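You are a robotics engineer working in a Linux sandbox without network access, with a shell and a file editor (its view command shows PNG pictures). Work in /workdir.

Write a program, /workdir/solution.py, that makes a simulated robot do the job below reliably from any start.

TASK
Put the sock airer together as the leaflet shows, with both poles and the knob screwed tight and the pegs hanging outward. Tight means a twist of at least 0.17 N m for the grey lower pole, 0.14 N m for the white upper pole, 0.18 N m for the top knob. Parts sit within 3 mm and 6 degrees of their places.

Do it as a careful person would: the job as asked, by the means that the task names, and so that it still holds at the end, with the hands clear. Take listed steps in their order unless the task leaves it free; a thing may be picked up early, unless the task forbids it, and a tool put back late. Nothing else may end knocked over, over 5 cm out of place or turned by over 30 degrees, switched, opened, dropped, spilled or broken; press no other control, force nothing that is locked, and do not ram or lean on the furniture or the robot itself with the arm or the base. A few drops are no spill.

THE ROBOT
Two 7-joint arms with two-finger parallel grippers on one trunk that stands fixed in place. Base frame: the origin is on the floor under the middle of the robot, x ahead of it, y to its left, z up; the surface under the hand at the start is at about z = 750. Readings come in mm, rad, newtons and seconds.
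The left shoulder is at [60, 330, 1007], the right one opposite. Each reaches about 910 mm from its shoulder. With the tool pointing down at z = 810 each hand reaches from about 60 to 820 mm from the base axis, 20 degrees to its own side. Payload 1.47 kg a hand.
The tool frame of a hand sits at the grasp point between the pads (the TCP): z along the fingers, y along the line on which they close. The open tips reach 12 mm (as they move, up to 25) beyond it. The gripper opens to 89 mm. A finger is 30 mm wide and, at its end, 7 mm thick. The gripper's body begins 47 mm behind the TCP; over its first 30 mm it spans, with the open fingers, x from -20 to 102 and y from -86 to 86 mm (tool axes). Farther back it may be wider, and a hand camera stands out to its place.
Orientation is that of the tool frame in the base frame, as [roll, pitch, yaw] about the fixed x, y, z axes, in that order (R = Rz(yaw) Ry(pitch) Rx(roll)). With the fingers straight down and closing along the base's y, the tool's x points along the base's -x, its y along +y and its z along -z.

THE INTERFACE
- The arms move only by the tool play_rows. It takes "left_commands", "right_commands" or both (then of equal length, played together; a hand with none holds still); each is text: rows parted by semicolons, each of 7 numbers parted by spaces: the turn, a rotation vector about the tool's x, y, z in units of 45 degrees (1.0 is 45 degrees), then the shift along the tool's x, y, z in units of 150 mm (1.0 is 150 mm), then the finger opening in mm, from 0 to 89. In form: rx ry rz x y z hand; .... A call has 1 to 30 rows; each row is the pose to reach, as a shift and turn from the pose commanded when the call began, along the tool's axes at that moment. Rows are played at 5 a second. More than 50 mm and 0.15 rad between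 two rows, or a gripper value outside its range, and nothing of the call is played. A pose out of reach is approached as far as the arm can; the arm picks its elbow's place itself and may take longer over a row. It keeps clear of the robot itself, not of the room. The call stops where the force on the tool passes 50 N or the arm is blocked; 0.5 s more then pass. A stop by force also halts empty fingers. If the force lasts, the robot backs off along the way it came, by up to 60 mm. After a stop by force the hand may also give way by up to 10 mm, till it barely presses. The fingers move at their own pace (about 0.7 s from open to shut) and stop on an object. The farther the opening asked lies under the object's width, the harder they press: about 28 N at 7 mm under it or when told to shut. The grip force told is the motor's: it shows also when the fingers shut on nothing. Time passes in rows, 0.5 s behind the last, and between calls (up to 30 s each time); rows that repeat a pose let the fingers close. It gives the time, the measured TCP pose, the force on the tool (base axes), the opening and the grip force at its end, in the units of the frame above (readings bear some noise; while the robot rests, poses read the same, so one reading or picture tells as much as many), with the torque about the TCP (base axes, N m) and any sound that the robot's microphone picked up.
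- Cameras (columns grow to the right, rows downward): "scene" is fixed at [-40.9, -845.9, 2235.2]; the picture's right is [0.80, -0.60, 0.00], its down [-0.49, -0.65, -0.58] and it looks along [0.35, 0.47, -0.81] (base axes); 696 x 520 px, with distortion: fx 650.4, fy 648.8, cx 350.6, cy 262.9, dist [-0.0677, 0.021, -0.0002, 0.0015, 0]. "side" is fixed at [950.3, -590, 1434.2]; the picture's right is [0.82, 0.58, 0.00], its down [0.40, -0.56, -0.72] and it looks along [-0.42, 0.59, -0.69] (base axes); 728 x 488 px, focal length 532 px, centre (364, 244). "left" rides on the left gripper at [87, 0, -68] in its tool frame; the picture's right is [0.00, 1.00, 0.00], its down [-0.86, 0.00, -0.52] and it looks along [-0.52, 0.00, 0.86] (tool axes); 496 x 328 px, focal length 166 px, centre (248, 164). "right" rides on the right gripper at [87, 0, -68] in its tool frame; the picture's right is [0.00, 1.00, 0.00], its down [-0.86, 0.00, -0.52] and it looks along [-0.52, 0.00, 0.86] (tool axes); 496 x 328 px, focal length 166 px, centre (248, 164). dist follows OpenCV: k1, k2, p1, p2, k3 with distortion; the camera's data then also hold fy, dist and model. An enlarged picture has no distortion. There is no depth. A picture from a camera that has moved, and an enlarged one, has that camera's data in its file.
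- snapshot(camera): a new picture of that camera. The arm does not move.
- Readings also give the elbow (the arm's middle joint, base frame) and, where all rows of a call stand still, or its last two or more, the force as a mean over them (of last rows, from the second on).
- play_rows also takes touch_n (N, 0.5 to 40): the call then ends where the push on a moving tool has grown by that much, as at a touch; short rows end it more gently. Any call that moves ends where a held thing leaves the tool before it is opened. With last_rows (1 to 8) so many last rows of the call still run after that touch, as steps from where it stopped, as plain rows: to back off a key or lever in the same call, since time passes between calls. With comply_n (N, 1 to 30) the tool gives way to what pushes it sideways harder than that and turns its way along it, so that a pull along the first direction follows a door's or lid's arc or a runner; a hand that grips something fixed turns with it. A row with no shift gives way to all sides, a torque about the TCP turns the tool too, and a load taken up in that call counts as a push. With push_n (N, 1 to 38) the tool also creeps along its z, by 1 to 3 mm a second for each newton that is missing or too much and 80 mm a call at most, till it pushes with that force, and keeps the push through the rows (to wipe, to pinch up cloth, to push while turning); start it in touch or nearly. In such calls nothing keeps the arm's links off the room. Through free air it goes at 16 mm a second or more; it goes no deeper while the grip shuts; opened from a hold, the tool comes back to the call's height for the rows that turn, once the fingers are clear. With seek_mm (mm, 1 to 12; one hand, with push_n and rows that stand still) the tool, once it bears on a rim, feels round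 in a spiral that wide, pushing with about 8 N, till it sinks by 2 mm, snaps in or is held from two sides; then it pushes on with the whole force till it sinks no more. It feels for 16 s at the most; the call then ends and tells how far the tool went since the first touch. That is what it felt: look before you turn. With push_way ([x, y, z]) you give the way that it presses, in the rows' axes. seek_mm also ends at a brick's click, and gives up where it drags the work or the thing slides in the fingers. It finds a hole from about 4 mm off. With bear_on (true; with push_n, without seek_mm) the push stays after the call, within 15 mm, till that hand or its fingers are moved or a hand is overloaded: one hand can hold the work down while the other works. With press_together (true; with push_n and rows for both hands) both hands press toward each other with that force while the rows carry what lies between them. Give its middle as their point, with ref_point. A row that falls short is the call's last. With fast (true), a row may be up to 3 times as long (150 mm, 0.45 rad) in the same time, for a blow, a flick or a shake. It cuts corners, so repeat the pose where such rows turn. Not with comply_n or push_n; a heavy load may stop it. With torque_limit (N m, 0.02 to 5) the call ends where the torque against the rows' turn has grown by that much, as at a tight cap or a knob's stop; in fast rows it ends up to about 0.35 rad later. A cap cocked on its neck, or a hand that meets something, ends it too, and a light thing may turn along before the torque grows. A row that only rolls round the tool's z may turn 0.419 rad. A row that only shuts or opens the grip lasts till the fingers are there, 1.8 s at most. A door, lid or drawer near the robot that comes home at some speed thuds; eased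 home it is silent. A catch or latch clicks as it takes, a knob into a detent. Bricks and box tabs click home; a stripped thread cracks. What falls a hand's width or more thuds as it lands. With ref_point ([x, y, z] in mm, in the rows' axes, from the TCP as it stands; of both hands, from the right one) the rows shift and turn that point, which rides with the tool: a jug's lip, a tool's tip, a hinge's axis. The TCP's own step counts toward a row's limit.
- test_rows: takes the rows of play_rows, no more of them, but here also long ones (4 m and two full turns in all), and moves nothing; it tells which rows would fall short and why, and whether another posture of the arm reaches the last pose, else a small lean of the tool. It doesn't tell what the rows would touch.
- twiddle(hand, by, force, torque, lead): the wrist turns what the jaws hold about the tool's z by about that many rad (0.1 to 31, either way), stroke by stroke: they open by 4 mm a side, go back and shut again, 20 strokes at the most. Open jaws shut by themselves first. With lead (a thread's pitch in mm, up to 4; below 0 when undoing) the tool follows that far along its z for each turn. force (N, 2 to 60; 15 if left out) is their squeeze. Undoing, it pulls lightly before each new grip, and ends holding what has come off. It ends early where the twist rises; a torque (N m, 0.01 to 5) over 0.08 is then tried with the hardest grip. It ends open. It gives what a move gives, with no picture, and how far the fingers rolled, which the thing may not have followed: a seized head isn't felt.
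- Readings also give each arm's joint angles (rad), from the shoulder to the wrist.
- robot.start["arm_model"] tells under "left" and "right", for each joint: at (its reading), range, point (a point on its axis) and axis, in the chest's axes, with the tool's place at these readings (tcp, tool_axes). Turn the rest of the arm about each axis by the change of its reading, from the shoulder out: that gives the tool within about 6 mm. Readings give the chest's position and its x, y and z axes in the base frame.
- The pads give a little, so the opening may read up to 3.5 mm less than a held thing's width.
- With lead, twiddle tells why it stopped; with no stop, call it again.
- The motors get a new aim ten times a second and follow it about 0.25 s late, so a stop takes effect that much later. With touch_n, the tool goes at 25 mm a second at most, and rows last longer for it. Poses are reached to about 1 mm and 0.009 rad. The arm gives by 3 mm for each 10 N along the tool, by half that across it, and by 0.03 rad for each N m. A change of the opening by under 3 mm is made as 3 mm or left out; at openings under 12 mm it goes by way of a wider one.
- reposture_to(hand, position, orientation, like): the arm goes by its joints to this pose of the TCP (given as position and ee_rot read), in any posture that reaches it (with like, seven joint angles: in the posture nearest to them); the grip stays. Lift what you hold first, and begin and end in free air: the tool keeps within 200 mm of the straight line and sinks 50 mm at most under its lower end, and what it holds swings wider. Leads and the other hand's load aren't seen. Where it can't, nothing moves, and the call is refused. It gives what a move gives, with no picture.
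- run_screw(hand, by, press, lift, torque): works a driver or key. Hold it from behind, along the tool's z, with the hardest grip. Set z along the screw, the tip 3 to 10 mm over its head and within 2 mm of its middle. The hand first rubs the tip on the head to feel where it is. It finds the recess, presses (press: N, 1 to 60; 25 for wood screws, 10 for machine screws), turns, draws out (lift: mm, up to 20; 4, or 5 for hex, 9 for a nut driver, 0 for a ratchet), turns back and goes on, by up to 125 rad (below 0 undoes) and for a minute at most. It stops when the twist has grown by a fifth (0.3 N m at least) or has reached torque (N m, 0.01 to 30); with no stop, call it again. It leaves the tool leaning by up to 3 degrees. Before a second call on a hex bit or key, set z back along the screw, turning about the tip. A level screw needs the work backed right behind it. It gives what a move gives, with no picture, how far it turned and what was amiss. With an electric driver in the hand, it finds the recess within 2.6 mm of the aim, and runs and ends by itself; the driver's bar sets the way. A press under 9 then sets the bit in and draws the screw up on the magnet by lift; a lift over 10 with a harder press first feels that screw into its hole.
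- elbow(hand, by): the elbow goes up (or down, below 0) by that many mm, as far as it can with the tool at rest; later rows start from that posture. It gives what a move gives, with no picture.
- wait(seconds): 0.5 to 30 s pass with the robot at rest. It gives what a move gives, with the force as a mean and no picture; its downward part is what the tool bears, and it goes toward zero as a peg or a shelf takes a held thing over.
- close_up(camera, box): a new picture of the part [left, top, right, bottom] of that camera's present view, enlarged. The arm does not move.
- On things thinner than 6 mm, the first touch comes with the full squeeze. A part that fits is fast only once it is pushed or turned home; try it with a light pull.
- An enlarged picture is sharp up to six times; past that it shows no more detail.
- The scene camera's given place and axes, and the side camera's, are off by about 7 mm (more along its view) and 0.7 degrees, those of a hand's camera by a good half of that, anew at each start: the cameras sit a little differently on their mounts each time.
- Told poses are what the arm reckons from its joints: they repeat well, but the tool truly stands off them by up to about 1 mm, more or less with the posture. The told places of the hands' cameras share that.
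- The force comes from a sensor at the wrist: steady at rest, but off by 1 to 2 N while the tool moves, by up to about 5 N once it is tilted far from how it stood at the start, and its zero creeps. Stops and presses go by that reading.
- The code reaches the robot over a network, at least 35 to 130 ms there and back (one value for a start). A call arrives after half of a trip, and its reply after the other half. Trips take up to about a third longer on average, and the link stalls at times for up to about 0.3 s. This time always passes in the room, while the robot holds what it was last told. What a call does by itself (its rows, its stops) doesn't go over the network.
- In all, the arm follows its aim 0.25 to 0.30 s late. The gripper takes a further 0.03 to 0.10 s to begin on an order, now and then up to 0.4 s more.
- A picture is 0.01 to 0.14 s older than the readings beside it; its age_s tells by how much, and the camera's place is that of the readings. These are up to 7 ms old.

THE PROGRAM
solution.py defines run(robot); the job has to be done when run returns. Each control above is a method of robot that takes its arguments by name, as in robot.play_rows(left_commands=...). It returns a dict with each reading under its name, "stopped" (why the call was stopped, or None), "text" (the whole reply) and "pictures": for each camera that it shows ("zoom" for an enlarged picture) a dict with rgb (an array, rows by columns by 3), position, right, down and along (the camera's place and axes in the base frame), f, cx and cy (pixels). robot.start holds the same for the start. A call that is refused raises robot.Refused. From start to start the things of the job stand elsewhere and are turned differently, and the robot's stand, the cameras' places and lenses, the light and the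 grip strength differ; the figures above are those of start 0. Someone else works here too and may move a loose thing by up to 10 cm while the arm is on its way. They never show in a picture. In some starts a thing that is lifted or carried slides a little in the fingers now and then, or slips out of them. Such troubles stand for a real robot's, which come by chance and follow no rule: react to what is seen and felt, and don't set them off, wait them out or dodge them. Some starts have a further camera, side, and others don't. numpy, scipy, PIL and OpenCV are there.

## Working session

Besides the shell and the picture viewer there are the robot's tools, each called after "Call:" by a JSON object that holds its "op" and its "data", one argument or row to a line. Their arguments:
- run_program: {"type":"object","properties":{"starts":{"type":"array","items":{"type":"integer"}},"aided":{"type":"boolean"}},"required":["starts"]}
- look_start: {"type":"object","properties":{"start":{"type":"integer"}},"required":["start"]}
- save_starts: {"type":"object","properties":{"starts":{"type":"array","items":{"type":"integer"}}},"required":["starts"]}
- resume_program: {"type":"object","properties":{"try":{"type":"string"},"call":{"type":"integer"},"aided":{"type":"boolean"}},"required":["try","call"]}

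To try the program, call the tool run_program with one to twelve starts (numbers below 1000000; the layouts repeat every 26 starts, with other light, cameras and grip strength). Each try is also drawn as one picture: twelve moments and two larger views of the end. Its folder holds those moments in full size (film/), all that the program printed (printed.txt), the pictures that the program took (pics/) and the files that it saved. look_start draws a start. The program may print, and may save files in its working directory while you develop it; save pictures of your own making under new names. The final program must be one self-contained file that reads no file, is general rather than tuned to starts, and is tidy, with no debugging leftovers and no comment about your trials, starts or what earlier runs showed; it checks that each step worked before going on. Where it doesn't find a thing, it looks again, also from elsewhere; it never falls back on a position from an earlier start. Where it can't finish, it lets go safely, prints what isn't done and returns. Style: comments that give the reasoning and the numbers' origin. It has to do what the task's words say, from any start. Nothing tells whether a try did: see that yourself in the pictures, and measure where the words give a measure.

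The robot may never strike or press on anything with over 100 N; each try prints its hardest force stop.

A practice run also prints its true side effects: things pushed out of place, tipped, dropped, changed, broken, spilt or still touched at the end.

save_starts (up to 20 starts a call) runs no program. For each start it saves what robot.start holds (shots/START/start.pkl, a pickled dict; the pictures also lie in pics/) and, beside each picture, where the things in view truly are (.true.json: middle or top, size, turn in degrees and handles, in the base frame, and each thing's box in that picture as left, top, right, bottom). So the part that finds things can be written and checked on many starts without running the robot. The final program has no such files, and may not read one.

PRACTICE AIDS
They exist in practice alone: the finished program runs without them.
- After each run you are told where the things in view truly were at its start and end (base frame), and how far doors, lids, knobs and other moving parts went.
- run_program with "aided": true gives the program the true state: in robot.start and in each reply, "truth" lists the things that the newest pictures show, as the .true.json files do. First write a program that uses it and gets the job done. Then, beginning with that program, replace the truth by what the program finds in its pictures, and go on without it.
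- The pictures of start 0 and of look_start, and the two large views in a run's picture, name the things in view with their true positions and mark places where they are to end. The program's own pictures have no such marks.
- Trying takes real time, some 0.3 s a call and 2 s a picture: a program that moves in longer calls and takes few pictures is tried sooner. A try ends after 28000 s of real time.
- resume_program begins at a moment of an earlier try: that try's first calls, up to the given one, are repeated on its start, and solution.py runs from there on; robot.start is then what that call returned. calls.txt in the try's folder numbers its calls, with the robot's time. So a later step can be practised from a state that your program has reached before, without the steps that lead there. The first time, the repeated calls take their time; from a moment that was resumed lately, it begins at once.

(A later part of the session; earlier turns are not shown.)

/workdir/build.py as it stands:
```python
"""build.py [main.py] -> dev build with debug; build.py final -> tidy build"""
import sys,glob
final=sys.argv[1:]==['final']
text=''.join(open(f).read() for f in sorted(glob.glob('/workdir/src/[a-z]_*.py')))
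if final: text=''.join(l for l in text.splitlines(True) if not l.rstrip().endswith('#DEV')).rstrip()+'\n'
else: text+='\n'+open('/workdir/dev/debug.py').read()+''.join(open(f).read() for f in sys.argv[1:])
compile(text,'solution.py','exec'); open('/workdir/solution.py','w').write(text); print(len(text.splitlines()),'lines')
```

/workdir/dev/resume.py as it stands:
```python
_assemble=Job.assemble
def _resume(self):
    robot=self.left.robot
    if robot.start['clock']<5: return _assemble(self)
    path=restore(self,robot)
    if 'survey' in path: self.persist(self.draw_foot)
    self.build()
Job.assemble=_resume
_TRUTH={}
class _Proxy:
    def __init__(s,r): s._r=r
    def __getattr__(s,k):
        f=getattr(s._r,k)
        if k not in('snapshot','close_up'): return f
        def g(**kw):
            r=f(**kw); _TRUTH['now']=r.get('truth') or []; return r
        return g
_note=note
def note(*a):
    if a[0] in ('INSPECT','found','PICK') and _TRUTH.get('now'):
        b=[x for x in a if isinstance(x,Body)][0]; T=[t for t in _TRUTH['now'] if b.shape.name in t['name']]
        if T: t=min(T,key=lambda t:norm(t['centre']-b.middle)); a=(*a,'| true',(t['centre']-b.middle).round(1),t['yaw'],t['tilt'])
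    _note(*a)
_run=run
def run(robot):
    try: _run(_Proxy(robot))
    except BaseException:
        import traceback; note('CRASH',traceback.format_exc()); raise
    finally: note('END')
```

Call:
{"op": "run_program", "data": {
  "starts": [38,46,0,1,2,3,4,5,6,10,11,14],
  "aided": true
}}

```text
start 38: the program crashed; ended at 2565 s after 1456 calls; force stops 0; side effects: none; picture: runs/018_start38/film.png
truly, at the start (base frame, mm): airer foot middle [550.0, -74.0, 767.0], turned 26.0 degrees; drip dish middle [674.0, 291.0, 767.0], turned 84.0 degrees; slotted hub middle [490.0, 260.0, 772.0], turned 90.0 degrees; lock disc middle [353.0, 158.0, 764.0], turned 73.0 degrees; airer arm middle [400.0, -271.0, 781.0], turned -90.0 degrees; hanging peg middle [379.0, -403.0, 764.0], turned -112.0 degrees; airer arm middle [450.0, -271.0, 781.0], turned -90.0 degrees; hanging peg middle [638.0, -516.0, 756.0], turned 170.0 degrees; airer arm middle [500.0, -271.0, 781.0], turned -90.0 degrees; hanging peg middle [391.0, -497.0, 756.0], turned -140.0 degrees; airer arm middle [550.0, -271.0, 781.0], turned -90.0 degrees; hanging peg middle [558.0, -460.0, 763.0], turned -90.0 degrees; airer arm middle [600.0, -271.0, 781.0], turned -90.0 degrees; hanging peg middle [624.0, -434.0, 764.0], turned 149.0 degrees; airer arm middle [650.0, -271.0, 781.0], turned -90.0 degrees; hanging peg middle [723.0, -401.0, 758.0], turned -158.0 degrees
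truly, at the end (base frame, mm): airer foot middle [446.0, -34.0, 767.0], turned 24.0 degrees; drip dish middle [446.0, -35.0, 775.0], turned 12.0 degrees; slotted hub middle [447.0, -34.0, 919.0], turned 61.0 degrees; lock disc middle [447.0, -34.0, 943.0], turned 71.0 degrees; airer arm middle [409.0, 28.0, 929.0], turned 121.0 degrees; hanging peg middle [386.0, -145.0, 923.0], turned -119.0 degrees; airer arm middle [520.0, -33.0, 929.0], turned 1.0 degrees; hanging peg middle [508.0, 77.0, 923.0], turned 61.0 degrees; airer arm middle [374.0, -35.0, 929.0], turned -179.0 degrees; hanging peg middle [381.0, 74.0, 923.0], turned 121.0 degrees; airer arm middle [485.0, -96.0, 928.0], turned -59.0 degrees; hanging peg middle [513.0, -142.0, 923.0], turned -59.0 degrees; airer arm middle [412.0, -98.0, 928.0], turned -119.0 degrees; hanging peg middle [573.0, -32.0, 923.0], turned 1.0 degrees; airer arm middle [482.0, 30.0, 929.0], turned 61.0 degrees; hanging peg middle [320.0, -36.0, 923.0], turned -179.0 degrees
The airer is put together.
Traceback (most recent call last):
  File "solution.py", line 2318, in run
    try: _run(_Proxy(robot))
         ~~~~^^^^^^^^^^^^^^^
  File "solution.py", line 2249, in run
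    job.leave()
    ~~~~~~~~~^^
  File "solution.py", line 2236, in leave
    self.go_home(hand)
    ~~~~~~~~~~~~^^^^^^
  File "solution.py", line 1119, in go_home
    self.travel(hand, hand.home, hand.home_joints)
    ~~~~~~~~~~~^^^^^^^^^^^^^^^^^^^^^^^^^^^^^^^^^^^
  File "solution.py", line 1108, in travel
    if free and self.follow(hand, self.route(hand, T, q)):
                ~~~~~~~~~~~^^^^^^^^^^^^^^^^^^^^^^^^^^^^^^
  File "solution.py", line 1098, in follow
    if np.abs(joints - hand.q).max() > 0.02 and (stopped := hand.swing_to(joints)):
                                                            ~~~~~~~~~~~~~^^^^^^^^
  File "solution.py", line 2333, in _cswing
    if _time.time()-_T0>6600 and not _DUE.get('over'): _DUE['over']=1; raise Impasse('practice time is up')
                                                                       ^^^^^^^^^^^^^^^^^^^^^^^^^^^^^^^^^^^^
<run_path>.Impasse: practice time is up

start 46: the program ran to its end; ended at 2423 s after 1109 calls; force stops 0; side effects: none; picture: runs/018_start46/film.png
truly, at the start (base frame, mm): airer foot middle [684.0, -52.0, 767.0], turned 79.0 degrees; drip dish middle [853.0, 286.0, 765.0], turned 116.0 degrees; slotted hub middle [559.0, 265.0, 772.0], turned 126.0 degrees; lock disc middle [564.0, 96.0, 766.0], turned -81.0 degrees; airer arm middle [550.0, -271.0, 781.0], turned -90.0 degrees; hanging peg middle [549.0, -488.0, 756.0], turned 122.0 degrees; airer arm middle [600.0, -271.0, 781.0], turned -90.0 degrees; hanging peg middle [596.0, -351.0, 764.0], turned -112.0 degrees; airer arm middle [650.0, -271.0, 781.0], turned -90.0 degrees; hanging peg middle [694.0, -477.0, 758.0], turned -11.0 degrees; airer arm middle [700.0, -271.0, 781.0], turned -90.0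 degrees; hanging peg middle [752.0, -495.0, 756.0], turned -46.0 degrees; airer arm middle [750.0, -271.0, 781.0], turned -90.0 degrees; hanging peg middle [750.0, -396.0, 792.0], turned -90.0 degrees; airer arm middle [800.0, -271.0, 781.0], turned -90.0 degrees; hanging peg middle [803.0, -422.0, 764.0], turned 80.0 degrees
truly, at the end (base frame, mm): airer foot middle [567.0, -113.0, 767.0], turned 76.0 degrees; drip dish middle [566.0, -113.0, 775.0], turned 99.0 degrees; slotted hub middle [567.0, -113.0, 919.0], turned 62.0 degrees; lock disc middle [564.0, 96.0, 766.0], turned -81.0 degrees; airer arm middle [640.0, -111.0, 926.0], turned 2.0 degrees; hanging peg middle [549.0, -488.0, 756.0], turned 122.0 degrees; airer arm middle [529.0, -51.0, 926.0], turned 122.0 degrees; hanging peg middle [596.0, -350.0, 764.0], turned -112.0 degrees; airer arm middle [606.0, -176.0, 926.0], turned -58.0 degrees; hanging peg middle [694.0, -477.0, 758.0], turned -11.0 degrees; airer arm middle [494.0, -116.0, 926.0], turned -178.0 degrees; hanging peg middle [752.0, -495.0, 756.0], turned -46.0 degrees; airer arm middle [680.0, -185.0, 754.0], turned -165.0 degrees; hanging peg middle [750.0, -396.0, 792.0], turned -90.0 degrees; airer arm middle [533.0, -178.0, 926.0], turned -118.0 degrees; hanging peg middle [804.0, -422.0, 764.0], turned 80.0 degrees
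Not done: there is no getting at the arm. Still to fit: 1 x arm, 1 x lock disc, 1 x knob, 6 x peg. The threads have not had their last check.

start 0: the program ran to its end; ended at 2004 s after 996 calls; force stops 0; side effects: none; picture: runs/018_start0/film.png
truly, at the start (base frame, mm): airer foot middle [586.0, 25.0, 767.0], turned -131.0 degrees; drip dish middle [663.0, 355.0, 767.0], turned 90.0 degrees; slotted hub middle [525.0, 329.0, 772.0], turned 76.0 degrees; lock disc middle [408.0, 238.0, 765.0], turned 127.0 degrees; airer arm middle [450.0, -171.0, 781.0], turned -90.0 degrees; hanging peg middle [452.0, -368.0, 758.0], turned 163.0 degrees; airer arm middle [500.0, -171.0, 781.0], turned -90.0 degrees; hanging peg middle [480.0, -351.0, 764.0], turned 28.0 degrees; airer arm middle [550.0, -171.0, 781.0], turned -90.0 degrees; hanging peg middle [530.0, -270.0, 764.0], turned 93.0 degrees; airer arm middle [600.0, -171.0, 781.0], turned -90.0 degrees; hanging peg middle [598.0, -265.0, 764.0], turned 132.0 degrees; airer arm middle [650.0, -171.0, 781.0], turned -90.0 degrees; hanging peg middle [765.0, -290.0, 758.0], turned -93.0 degrees; airer arm middle [700.0, -171.0, 781.0], turned -90.0 degrees; hanging peg middle [749.0, -177.0, 763.0], turned -35.0 degrees
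truly, at the end (base frame, mm): airer foot middle [465.0, 8.0, 767.0], turned -127.0 degrees; drip dish middle [465.0, 8.0, 775.0], turned -10.0 degrees; slotted hub middle [465.0, 8.0, 919.0], turned 38.0 degrees; lock disc middle [408.0, 238.0, 765.0], turned 127.0 degrees; airer arm middle [476.0, -65.0, 926.0], turned -82.0 degrees; hanging peg middle [452.0, -368.0, 758.0], turned 163.0 degrees; airer arm middle [533.0, -20.0, 926.0], turned -22.0 degrees; hanging peg middle [480.0, -351.0, 764.0], turned 28.0 degrees; airer arm middle [455.0, 80.0, 926.0], turned 98.0 degrees; hanging peg middle [530.0, -270.0, 764.0], turned 93.0 degrees; airer arm middle [408.0, -37.0, 926.0], turned -142.0 degrees; hanging peg middle [598.0, -265.0, 764.0], turned 132.0 degrees; airer arm middle [523.0, 53.0, 926.0], turned 38.0 degrees; hanging peg middle [765.0, -290.0, 758.0], turned -93.0 degrees; airer arm middle [719.0, -174.0, 762.0], turned -5.0 degrees; hanging peg middle [770.0, -156.0, 756.0], turned 57.0 degrees
Not done: the arm is nowhere to be seen. Still to fit: 1 x arm, 1 x lock disc, 1 x knob, 6 x peg. The threads have not had their last check.

start 1: the program ran to its end; ended at 1135 s after 602 calls; force stops 0; side effects: none; picture: runs/018_start1/film.png
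truly, at the start (base frame, mm): airer foot middle [677.0, 2.0, 767.0], turned -16.0 degrees; drip dish middle [693.0, 289.0, 767.0], turned 161.0 degrees; slotted hub middle [470.0, 336.0, 772.0], turned -7.0 degrees; lock disc middle [479.0, 185.0, 766.0], turned 14.0 degrees; airer arm middle [455.0, -177.0, 781.0], turned -95.0 degrees; hanging peg middle [481.0, -379.0, 761.0], turned 146.0 degrees; airer arm middle [505.0, -181.0, 781.0], turned -95.0 degrees; hanging peg middle [552.0, -399.0, 756.0], turned 106.0 degrees; airer arm middle [555.0, -185.0, 781.0], turned -95.0 degrees; hanging peg middle [407.0, -250.0, 762.0], turned -98.0 degrees; airer arm middle [605.0, -189.0, 781.0], turned -95.0 degrees; hanging peg middle [608.0, -385.0, 761.0], turned 59.0 degrees; airer arm middle [655.0, -194.0, 781.0], turned -95.0 degrees; hanging peg middle [740.0, -262.0, 762.0], turned -46.0 degrees; airer arm middle [701.0, -197.0, 781.0], turned -102.0 degrees; hanging peg middle [774.0, -181.0, 758.0], turned 179.0 degrees
truly, at the end (base frame, mm): airer foot middle [471.0, -20.0, 767.0], turned -25.0 degrees; drip dish middle [471.0, -20.0, 775.0], turned 80.0 degrees; slotted hub middle [470.0, 336.0, 772.0], turned -7.0 degrees; lock disc middle [479.0, 185.0, 766.0], turned 14.0 degrees; airer arm middle [455.0, -177.0, 781.0], turned -95.0 degrees; hanging peg middle [481.0, -379.0, 761.0], turned 146.0 degrees; airer arm middle [505.0, -181.0, 781.0], turned -95.0 degrees; hanging peg middle [552.0, -399.0, 756.0], turned 106.0 degrees; airer arm middle [555.0, -185.0, 781.0], turned -95.0 degrees; hanging peg middle [407.0, -250.0, 762.0], turned -98.0 degrees; airer arm middle [605.0, -189.0, 781.0], turned -95.0 degrees; hanging peg middle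 [608.0, -385.0, 761.0], turned 59.0 degrees; airer arm middle [655.0, -194.0, 781.0], turned -95.0 degrees; hanging peg middle [740.0, -262.0, 762.0], turned -46.0 degrees; airer arm middle [701.0, -197.0, 781.0], turned -102.0 degrees; hanging peg middle [774.0, -181.0, 758.0], turned 179.0 degrees
Not done: the white pole is nowhere to be seen. Still to fit: 1 x white pole, 1 x hub, 6 x arm, 1 x lock disc, 1 x knob, 6 x peg. The threads have not had their last check.

start 2: the program ran to its end; ended at 2330 s after 1480 calls; force stops 0; side effects: airer peg1 on the floor; airer peg4 on the floor; picture: runs/018_start2/film.png
truly, at the start (base frame, mm): airer foot middle [676.0, -104.0, 767.0], turned 168.0 degrees; drip dish middle [751.0, 222.0, 767.0], turned 172.0 degrees; slotted hub middle [545.0, 260.0, 772.0], turned 5.0 degrees; lock disc middle [472.0, 137.0, 766.0], turned 42.0 degrees; airer arm middle [491.0, -324.0, 781.0], turned -89.0 degrees; hanging peg middle [524.0, -448.0, 792.0], turned -100.0 degrees; airer arm middle [541.0, -323.0, 781.0], turned -89.0 degrees; hanging peg middle [589.0, -507.0, 763.0], turned -64.0 degrees; airer arm middle [591.0, -322.0, 781.0], turned -89.0 degrees; hanging peg middle [484.0, -542.0, 756.0], turned 72.0 degrees; airer arm middle [641.0, -321.0, 781.0], turned -89.0 degrees; hanging peg middle [461.0, -418.0, 764.0], turned 95.0 degrees; airer arm middle [691.0, -319.0, 781.0], turned -89.0 degrees; hanging peg middle [839.0, -362.0, 758.0], turned -59.0 degrees; airer arm middle [741.0, -318.0, 781.0], turned -89.0 degrees; hanging peg middle [829.0, -284.0, 758.0], turned 136.0 degrees
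truly, at the end (base frame, mm): airer foot middle [507.0, -74.0, 767.0], turned 168.0 degrees; drip dish middle [508.0, -74.0, 775.0], turned 92.0 degrees; slotted hub middle [507.0, -74.0, 919.0], turned -5.0 degrees; lock disc middle [507.0, -74.0, 943.0], turned 27.0 degrees; airer arm middle [465.0, -133.0, 928.0], turned -125.0 degrees; hanging peg middle [560.0, -189.0, 923.0], turned -65.0 degrees; airer arm middle [580.0, -81.0, 929.0], turned -5.0 degrees; hanging peg middle [116.0, 281.0, 6.0], turned -23.0 degrees; airer arm middle [550.0, -14.0, 929.0], turned 55.0 degrees; hanging peg middle [456.0, 42.0, 923.0], turned 114.0 degrees; airer arm middle [478.0, -7.0, 928.0], turned 114.0 degrees; hanging peg middle [434.0, -177.0, 923.0], turned -125.0 degrees; airer arm middle [538.0, -140.0, 928.0], turned -65.0 degrees; hanging peg middle [244.0, -96.0, 33.0], turned 140.0 degrees; airer arm middle [435.0, -66.0, 928.0], turned 175.0 degrees; hanging peg middle [381.0, -62.0, 923.0], turned 175.0 degrees
Not done: the peg is nowhere to be seen. Still to fit: 2 x peg. The threads have not had their last check.

start 3: the program ran to its end; ended at 2564 s after 1469 calls; force stops 0; side effects: none; picture: runs/018_start3/film.png
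truly, at the start (base frame, mm): airer foot middle [647.0, -78.0, 767.0], turned 115.0 degrees; drip dish middle [663.0, 255.0, 767.0], turned 90.0 degrees; slotted hub middle [498.0, 336.0, 771.0], turned -163.0 degrees; lock disc middle [458.0, 226.0, 766.0], turned 178.0 degrees; airer arm middle [442.0, -272.0, 781.0], turned -90.0 degrees; hanging peg middle [435.0, -434.0, 764.0], turned 41.0 degrees; airer arm middle [492.0, -272.0, 781.0], turned -90.0 degrees; hanging peg middle [512.0, -454.0, 763.0], turned -61.0 degrees; airer arm middle [542.0, -273.0, 781.0], turned -90.0 degrees; hanging peg middle [417.0, -378.0, 761.0], turned 3.0 degrees; airer arm middle [592.0, -273.0, 781.0], turned -90.0 degrees; hanging peg middle [665.0, -490.0, 756.0], turned 59.0 degrees; airer arm middle [642.0, -273.0, 781.0], turned -90.0 degrees; hanging peg middle [768.0, -394.0, 758.0], turned -142.0 degrees; airer arm middle [692.0, -273.0, 781.0], turned -90.0 degrees; hanging peg middle [732.0, -254.0, 762.0], turned 176.0 degrees
truly, at the end (base frame, mm): airer foot middle [458.0, -75.0, 767.0], turned 126.0 degrees; drip dish middle [458.0, -75.0, 775.0], turned -11.0 degrees; slotted hub middle [458.0, -76.0, 919.0], turned 159.0 degrees; lock disc middle [458.0, -76.0, 943.0], turned 157.0 degrees; airer arm middle [525.0, -102.0, 928.0], turned -21.0 degrees; hanging peg middle [340.0, -29.0, 923.0], turned 159.0 degrees; airer arm middle [447.0, -4.0, 928.0], turned 99.0 degrees; hanging peg middle [575.0, -122.0, 923.0], turned -21.0 degrees; airer arm middle [401.0, -121.0, 928.0], turned -141.0 degrees; hanging peg middle [476.0, -201.0, 923.0], turned -82.0 degrees; airer arm middle [515.0, -30.0, 928.0], turned 39.0 degrees; hanging peg middle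 [438.0, 49.0, 923.0], turned 99.0 degrees; airer arm middle [468.0, -148.0, 928.0], turned -82.0 degrees; hanging peg middle [557.0, 3.0, 923.0], turned 39.0 degrees; airer arm middle [390.0, -49.0, 929.0], turned 159.0 degrees; hanging peg middle [359.0, -155.0, 923.0], turned -141.0 degrees
The airer is put together.

start 4: the program ran to its end; ended at 1982 s after 1033 calls; force stops 0; side effects: none; picture: runs/018_start4/film.png
truly, at the start (base frame, mm): airer foot middle [615.0, -81.0, 767.0], turned 30.0 degrees; drip dish middle [654.0, 276.0, 767.0], turned 89.0 degrees; slotted hub middle [470.0, 298.0, 772.0], turned 28.0 degrees; lock disc middle [537.0, 192.0, 766.0], turned 87.0 degrees; airer arm middle [450.0, -271.0, 781.0], turned -90.0 degrees; hanging peg middle [618.0, -373.0, 764.0], turned 114.0 degrees; airer arm middle [500.0, -271.0, 781.0], turned -90.0 degrees; hanging peg middle [451.0, -483.0, 758.0], turned 3.0 degrees; airer arm middle [550.0, -271.0, 781.0], turned -90.0 degrees; hanging peg middle [700.0, -454.0, 764.0], turned -160.0 degrees; airer arm middle [600.0, -271.0, 781.0], turned -90.0 degrees; hanging peg middle [523.0, -355.0, 764.0], turned -85.0 degrees; airer arm middle [650.0, -271.0, 781.0], turned -90.0 degrees; hanging peg middle [776.0, -321.0, 756.0], turned 34.0 degrees; airer arm middle [700.0, -271.0, 781.0], turned -90.0 degrees; hanging peg middle [728.0, -403.0, 763.0], turned 23.0 degrees
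truly, at the end (base frame, mm): airer foot middle [466.0, -68.0, 767.0], turned 36.0 degrees; drip dish middle [466.0, -68.0, 775.0], turned 79.0 degrees; slotted hub middle [466.0, -68.0, 919.0], turned 0.0 degrees; lock disc middle [537.0, 192.0, 766.0], turned 87.0 degrees; airer arm middle [539.0, -68.0, 926.0], turned 0.0 degrees; hanging peg middle [618.0, -373.0, 764.0], turned 114.0 degrees; airer arm middle [429.0, -4.0, 926.0], turned 120.0 degrees; hanging peg middle [451.0, -483.0, 758.0], turned 3.0 degrees; airer arm middle [502.0, -131.0, 926.0], turned -60.0 degrees; airer arm middle [429.0, -131.0, 926.0], turned -120.0 degrees; hanging peg middle [523.0, -355.0, 764.0], turned -85.0 degrees; airer arm middle [503.0, -4.0, 926.0], turned 60.0 degrees; hanging peg middle [776.0, -321.0, 756.0], turned 34.0 degrees; airer arm middle [487.0, -391.0, 808.0], turned -92.0 degrees; hanging peg middle [728.0, -403.0, 763.0], turned 23.0 degrees; grey lower pole middle [466.0, -68.0, 811.0], turned -165.0 degrees
Not done: the arm is nowhere to be seen. Still to fit: 1 x arm, 1 x lock disc, 1 x knob, 6 x peg. The threads have not had their last check.

start 5: the program ran to its end; ended at 2752 s after 1647 calls; force stops 1, the hardest at 50 N; side effects: airer peg1 on the floor; airer peg3 on the floor; picture: runs/018_start5/film.png
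truly, at the start (base frame, mm): airer foot middle [655.0, -63.0, 767.0], turned 163.0 degrees; drip dish middle [748.0, 272.0, 766.0], turned -107.0 degrees; slotted hub middle [460.0, 285.0, 772.0], turned -28.0 degrees; lock disc middle [433.0, 103.0, 766.0], turned -144.0 degrees; airer arm middle [444.0, -257.0, 781.0], turned -87.0 degrees; hanging peg middle [559.0, -434.0, 764.0], turned -158.0 degrees; airer arm middle [494.0, -255.0, 781.0], turned -87.0 degrees; hanging peg middle [410.0, -367.0, 762.0], turned 176.0 degrees; airer arm middle [544.0, -253.0, 781.0], turned -87.0 degrees; hanging peg middle [550.0, -334.0, 764.0], turned -50.0 degrees; airer arm middle [594.0, -250.0, 781.0], turned -87.0 degrees; hanging peg middle [603.0, -403.0, 764.0], turned -112.0 degrees; airer arm middle [644.0, -248.0, 781.0], turned -87.0 degrees; hanging peg middle [790.0, -308.0, 758.0], turned -151.0 degrees; airer arm middle [694.0, -245.0, 781.0], turned -87.0 degrees; hanging peg middle [722.0, -335.0, 764.0], turned -125.0 degrees
truly, at the end (base frame, mm): airer foot middle [492.0, -133.0, 771.0], turned 176.0 degrees; drip dish middle [492.0, -133.0, 779.0], turned -144.0 degrees; slotted hub middle [491.0, -122.0, 923.0], turned -42.0 degrees; lock disc middle [491.0, -121.0, 946.0], turned -160.0 degrees; airer arm middle [560.0, -99.0, 931.0], turned 18.0 degrees; hanging peg middle [560.0, -434.0, 764.0], turned -158.0 degrees; airer arm middle [437.0, -73.0, 929.0], turned 140.0 degrees; hanging peg middle [192.0, -169.0, 29.0], turned 147.0 degrees; airer arm middle [546.0, -168.0, 936.0], turned -40.0 degrees; hanging peg middle [461.0, -243.0, 935.0], turned -104.0 degrees; airer arm middle [421.0, -142.0, 933.0], turned -163.0 degrees;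 hanging peg middle [339.0, -62.0, 6.0], turned 107.0 degrees; airer arm middle [508.0, -51.0, 927.0], turned 75.0 degrees; hanging peg middle [790.0, -308.0, 758.0], turned -151.0 degrees; airer arm middle [474.0, -191.0, 937.0], turned -105.0 degrees; hanging peg middle [482.0, 454.0, 758.0], turned 88.0 degrees
Not done: the peg does not go down. Still to fit: 5 x peg. The threads have not had their last check.

start 6: the program ran to its end; ended at 2219 s after 1392 calls; force stops 0; side effects: none; picture: runs/018_start6/film.png
truly, at the start (base frame, mm): airer foot middle [709.0, -50.0, 767.0], turned 13.0 degrees; drip dish middle [713.0, 255.0, 767.0], turned 90.0 degrees; slotted hub middle [538.0, 264.0, 772.0], turned 82.0 degrees; lock disc middle [515.0, 160.0, 766.0], turned 90.0 degrees; airer arm middle [498.0, -264.0, 781.0], turned -95.0 degrees; hanging peg middle [434.0, -379.0, 758.0], turned 45.0 degrees; airer arm middle [550.0, -271.0, 781.0], turned -90.0 degrees; hanging peg middle [497.0, -354.0, 764.0], turned 18.0 degrees; airer arm middle [600.0, -271.0, 781.0], turned -90.0 degrees; hanging peg middle [593.0, -449.0, 763.0], turned -57.0 degrees; airer arm middle [650.0, -271.0, 781.0], turned -90.0 degrees; hanging peg middle [674.0, -471.0, 758.0], turned -10.0 degrees; airer arm middle [700.0, -267.0, 781.0], turned -90.0 degrees; hanging peg middle [801.0, -364.0, 760.0], turned -11.0 degrees; airer arm middle [750.0, -271.0, 781.0], turned -90.0 degrees; hanging peg middle [723.0, -357.0, 764.0], turned 162.0 degrees
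truly, at the end (base frame, mm): airer foot middle [515.0, -50.0, 767.0], turned 20.0 degrees; drip dish middle [515.0, -51.0, 775.0], turned -12.0 degrees; slotted hub middle [516.0, -50.0, 919.0], turned 44.0 degrees; lock disc middle [515.0, -50.0, 944.0], turned 75.0 degrees; airer arm middle [586.0, -70.0, 926.0], turned -16.0 degrees; hanging peg middle [434.0, -379.0, 758.0], turned 45.0 degrees; airer arm middle [498.0, 21.0, 926.0], turned 104.0 degrees; hanging peg middle [497.0, -354.0, 764.0], turned 18.0 degrees; airer arm middle [463.0, -101.0, 926.0], turned -136.0 degrees; hanging peg middle [593.0, -449.0, 763.0], turned -56.0 degrees; airer arm middle [569.0, 0.0, 926.0], turned 44.0 degrees; hanging peg middle [674.0, -471.0, 758.0], turned -10.0 degrees; airer arm middle [533.0, -121.0, 926.0], turned -76.0 degrees; hanging peg middle [801.0, -364.0, 760.0], turned -11.0 degrees; airer arm middle [445.0, -30.0, 926.0], turned 164.0 degrees; hanging peg middle [723.0, -357.0, 764.0], turned 162.0 degrees
Not done: the knob cannot be fitted as it is held. Still to fit: 1 x knob, 6 x peg. The threads have not had their last check.

start 10: the program ran to its end; ended at 2141 s after 1377 calls; force stops 0; side effects: none; picture: runs/018_start10/film.png
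truly, at the start (base frame, mm): airer foot middle [556.0, 1.0, 767.0], turned 98.0 degrees; drip dish middle [593.0, 320.0, 767.0], turned 92.0 degrees; slotted hub middle [470.0, 321.0, 772.0], turned 92.0 degrees; lock disc middle [385.0, 150.0, 766.0], turned 165.0 degrees; airer arm middle [402.0, -228.0, 781.0], turned -90.0 degrees; hanging peg middle [604.0, -406.0, 763.0], turned -63.0 degrees; airer arm middle [452.0, -228.0, 781.0], turned -90.0 degrees; hanging peg middle [417.0, -407.0, 762.0], turned 18.0 degrees; airer arm middle [502.0, -228.0, 781.0], turned -90.0 degrees; hanging peg middle [508.0, -395.0, 764.0], turned 74.0 degrees; airer arm middle [552.0, -228.0, 781.0], turned -90.0 degrees; hanging peg middle [408.0, -319.0, 764.0], turned 136.0 degrees; airer arm middle [602.0, -228.0, 781.0], turned -90.0 degrees; hanging peg middle [705.0, -303.0, 762.0], turned -36.0 degrees; airer arm middle [652.0, -228.0, 781.0], turned -90.0 degrees; hanging peg middle [753.0, -302.0, 758.0], turned 129.0 degrees
truly, at the end (base frame, mm): airer foot middle [423.0, -53.0, 767.0], turned 101.0 degrees; drip dish middle [423.0, -53.0, 775.0], turned -3.0 degrees; slotted hub middle [423.0, -53.0, 919.0], turned 72.0 degrees; lock disc middle [423.0, -53.0, 943.0], turned 134.0 degrees; airer arm middle [494.0, -38.0, 929.0], turned 12.0 degrees; hanging peg middle [604.0, -406.0, 763.0], turned -63.0 degrees; airer arm middle [374.0, 1.0, 929.0], turned 132.0 degrees; hanging peg middle [554.0, -106.0, 756.0], turned -3.0 degrees; airer arm middle [472.0, -107.0, 928.0], turned -48.0 degrees; hanging peg middle [508.0, -148.0, 923.0], turned -49.0 degrees; airer arm middle [401.0, -123.0, 928.0], turned -108.0 degrees; hanging peg middle [384.0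, -174.0, 923.0], turned -111.0 degrees; airer arm middle [445.0, 16.0, 929.0], turned 72.0 degrees; hanging peg middle [705.0, -303.0, 762.0], turned -36.0 degrees; airer arm middle [353.0, -68.0, 929.0], turned -168.0 degrees; hanging peg middle [753.0, -302.0, 758.0], turned 129.0 degrees
Not done: the peg does not go down. Still to fit: 4 x peg. The threads have not had their last check.

start 11: the program ran to its end; ended at 2519 s after 1411 calls; force stops 0; side effects: none; picture: runs/018_start11/film.png
truly, at the start (base frame, mm): airer foot middle [638.0, -13.0, 767.0], turned -40.0 degrees; drip dish middle [700.0, 343.0, 767.0], turned -177.0 degrees; slotted hub middle [439.0, 257.0, 772.0], turned 5.0 degrees; lock disc middle [470.0, 149.0, 766.0], turned -170.0 degrees; airer arm middle [450.0, -221.0, 781.0], turned -90.0 degrees; hanging peg middle [432.0, -413.0, 763.0], turned -126.0 degrees; airer arm middle [500.0, -221.0, 781.0], turned -90.0 degrees; hanging peg middle [549.0, -434.0, 758.0], turned 126.0 degrees; airer arm middle [550.0, -221.0, 781.0], turned -90.0 degrees; hanging peg middle [429.0, -364.0, 764.0], turned -79.0 degrees; airer arm middle [600.0, -221.0, 781.0], turned -90.0 degrees; hanging peg middle [581.0, -377.0, 764.0], turned 50.0 degrees; airer arm middle [650.0, -221.0, 781.0], turned -90.0 degrees; hanging peg middle [750.0, -315.0, 758.0], turned -155.0 degrees; airer arm middle [700.0, -221.0, 781.0], turned -90.0 degrees; hanging peg middle [778.0, -276.0, 758.0], turned -54.0 degrees
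truly, at the end (base frame, mm): airer foot middle [465.0, -60.0, 767.0], turned -34.0 degrees; drip dish middle [465.0, -61.0, 775.0], turned 102.0 degrees; slotted hub middle [466.0, -60.0, 919.0], turned -19.0 degrees; lock disc middle [466.0, -60.0, 944.0], turned 170.0 degrees; airer arm middle [535.0, -84.0, 926.0], turned -19.0 degrees; hanging peg middle [432.0, -413.0, 763.0], turned -126.0 degrees; airer arm middle [521.0, -13.0, 926.0], turned 41.0 degrees; hanging peg middle [549.0, -434.0, 758.0], turned 126.0 degrees; airer arm middle [397.0, -36.0, 926.0], turned 161.0 degrees; hanging peg middle [429.0, -364.0, 764.0], turned -79.0 degrees; airer arm middle [452.0, 11.0, 926.0], turned 101.0 degrees; hanging peg middle [581.0, -377.0, 764.0], turned 50.0 degrees; airer arm middle [480.0, -132.0, 926.0], turned -79.0 degrees; hanging peg middle [750.0, -315.0, 758.0], turned -156.0 degrees; airer arm middle [410.0, -108.0, 926.0], turned -139.0 degrees; hanging peg middle [778.0, -276.0, 758.0], turned -54.0 degrees
Not done: practice time is up. Still to fit: 1 x knob, 6 x peg. The threads have not had their last check.

start 14: the program ran to its end; ended at 2923 s after 1367 calls; force stops 0; side effects: airer arm2 on the floor; picture: runs/018_start14/film.png
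truly, at the start (base frame, mm): airer foot middle [655.0, -42.0, 767.0], turned -53.0 degrees; drip dish middle [758.0, 287.0, 765.0], turned 46.0 degrees; slotted hub middle [442.0, 283.0, 772.0], turned -46.0 degrees; lock disc middle [465.0, 160.0, 766.0], turned 90.0 degrees; airer arm middle [450.0, -271.0, 781.0], turned -90.0 degrees; hanging peg middle [451.0, -443.0, 764.0], turned 74.0 degrees; airer arm middle [500.0, -271.0, 781.0], turned -90.0 degrees; hanging peg middle [389.0, -195.0, 756.0], turned -27.0 degrees; airer arm middle [550.0, -271.0, 781.0], turned -90.0 degrees; hanging peg middle [647.0, -440.0, 764.0], turned -15.0 degrees; airer arm middle [600.0, -271.0, 781.0], turned -90.0 degrees; hanging peg middle [409.0, -269.0, 762.0], turned 153.0 degrees; airer arm middle [650.0, -271.0, 781.0], turned -90.0 degrees; hanging peg middle [773.0, -294.0, 758.0], turned -158.0 degrees; airer arm middle [700.0, -271.0, 781.0], turned -90.0 degrees; hanging peg middle [773.0, -394.0, 758.0], turned -117.0 degrees
truly, at the end (base frame, mm): airer foot middle [536.0, -83.0, 767.0], turned -50.0 degrees; drip dish middle [536.0, -84.0, 775.0], turned -16.0 degrees; slotted hub middle [536.0, -83.0, 919.0], turned -80.0 degrees; lock disc middle [465.0, 160.0, 766.0], turned 90.0 degrees; airer arm middle [480.0, -130.0, 926.0], turned -140.0 degrees; hanging peg middle [451.0, -443.0, 764.0], turned 74.0 degrees; airer arm middle [605.0, -108.0, 926.0], turned -20.0 degrees; hanging peg middle [389.0, -195.0, 756.0], turned -27.0 degrees; airer arm middle [172.0, -5.0, 13.0], turned -106.0 degrees; hanging peg middle [647.0, -440.0, 764.0], turned -15.0 degrees; airer arm middle [549.0, -155.0, 926.0], turned -80.0 degrees; hanging peg middle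 [409.0, -269.0, 762.0], turned 153.0 degrees; airer arm middle [523.0, -11.0, 926.0], turned 100.0 degrees; hanging peg middle [773.0, -294.0, 758.0], turned -158.0 degrees; airer arm middle [592.0, -36.0, 926.0], turned 40.0 degrees; hanging peg middle [773.0, -394.0, 758.0], turned -117.0 degrees
Not done: practice time is up. Still to fit: 1 x arm, 1 x lock disc, 1 x knob, 6 x peg. The threads have not had their last check.
```

```bash
cd /workdir && python build.py dev/resume.py && wc -l src/* && ls runs | tail -30 && cat rng
```

```text
2321 lines
   308 src/a_geom.py
   123 src/b_shapes.py
   338 src/c_vision.py
   213 src/d_robot.py
   191 src/e_scene.py
    93 src/f_grasps.py
   293 src/g_survey.py
   264 src/h_handle.py
   426 src/z_job.py
  2249 total
016_start19
016_start20
016_start21
016_start22
016_start23
016_start24
017_start137
017_start138
017_start139
017_start25
017_start38
017_start44
017_start45
017_start46
017_start47
017_start48
017_start49
017_start50
018_start0
018_start1
018_start10
018_start11
018_start14
018_start2
018_start3
018_start38
018_start4
018_start46
018_start5
018_start6
#!/bin/bash
# rng RUN FROMCALL TOCALL [all]: log lines by call number
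f=/workdir/runs/$1/log.txt; [ -f $f ] || f=/tmp/mock_$1/log.txt
awk -v a=$2 -v b=$3 '{ if (match($0,/^\[[0-9]+ /)) n=substr($0,2,RLENGTH-2)+0; if (n>=a && n<=b) print }' $f | { [ -n "$4" ] && cat || grep -v '   \. [lr] '; } | sed -E "s/ q \[[^]]*\]//; s/(left|right) joints allow a turn about the tool's z of: \[[^]]*\]//; s/ +/ /g; s/\[ /[/g; s/ \]/]/g; s/^\[([0-9]+) [0-9]+ [0-9]+ (p[0-9]+)\]/\1 \2/; s/the force on the tool changed by as much as was asked.*/TOUCH/" | cut -c1-${W:-190} | head -${N:-60}
```

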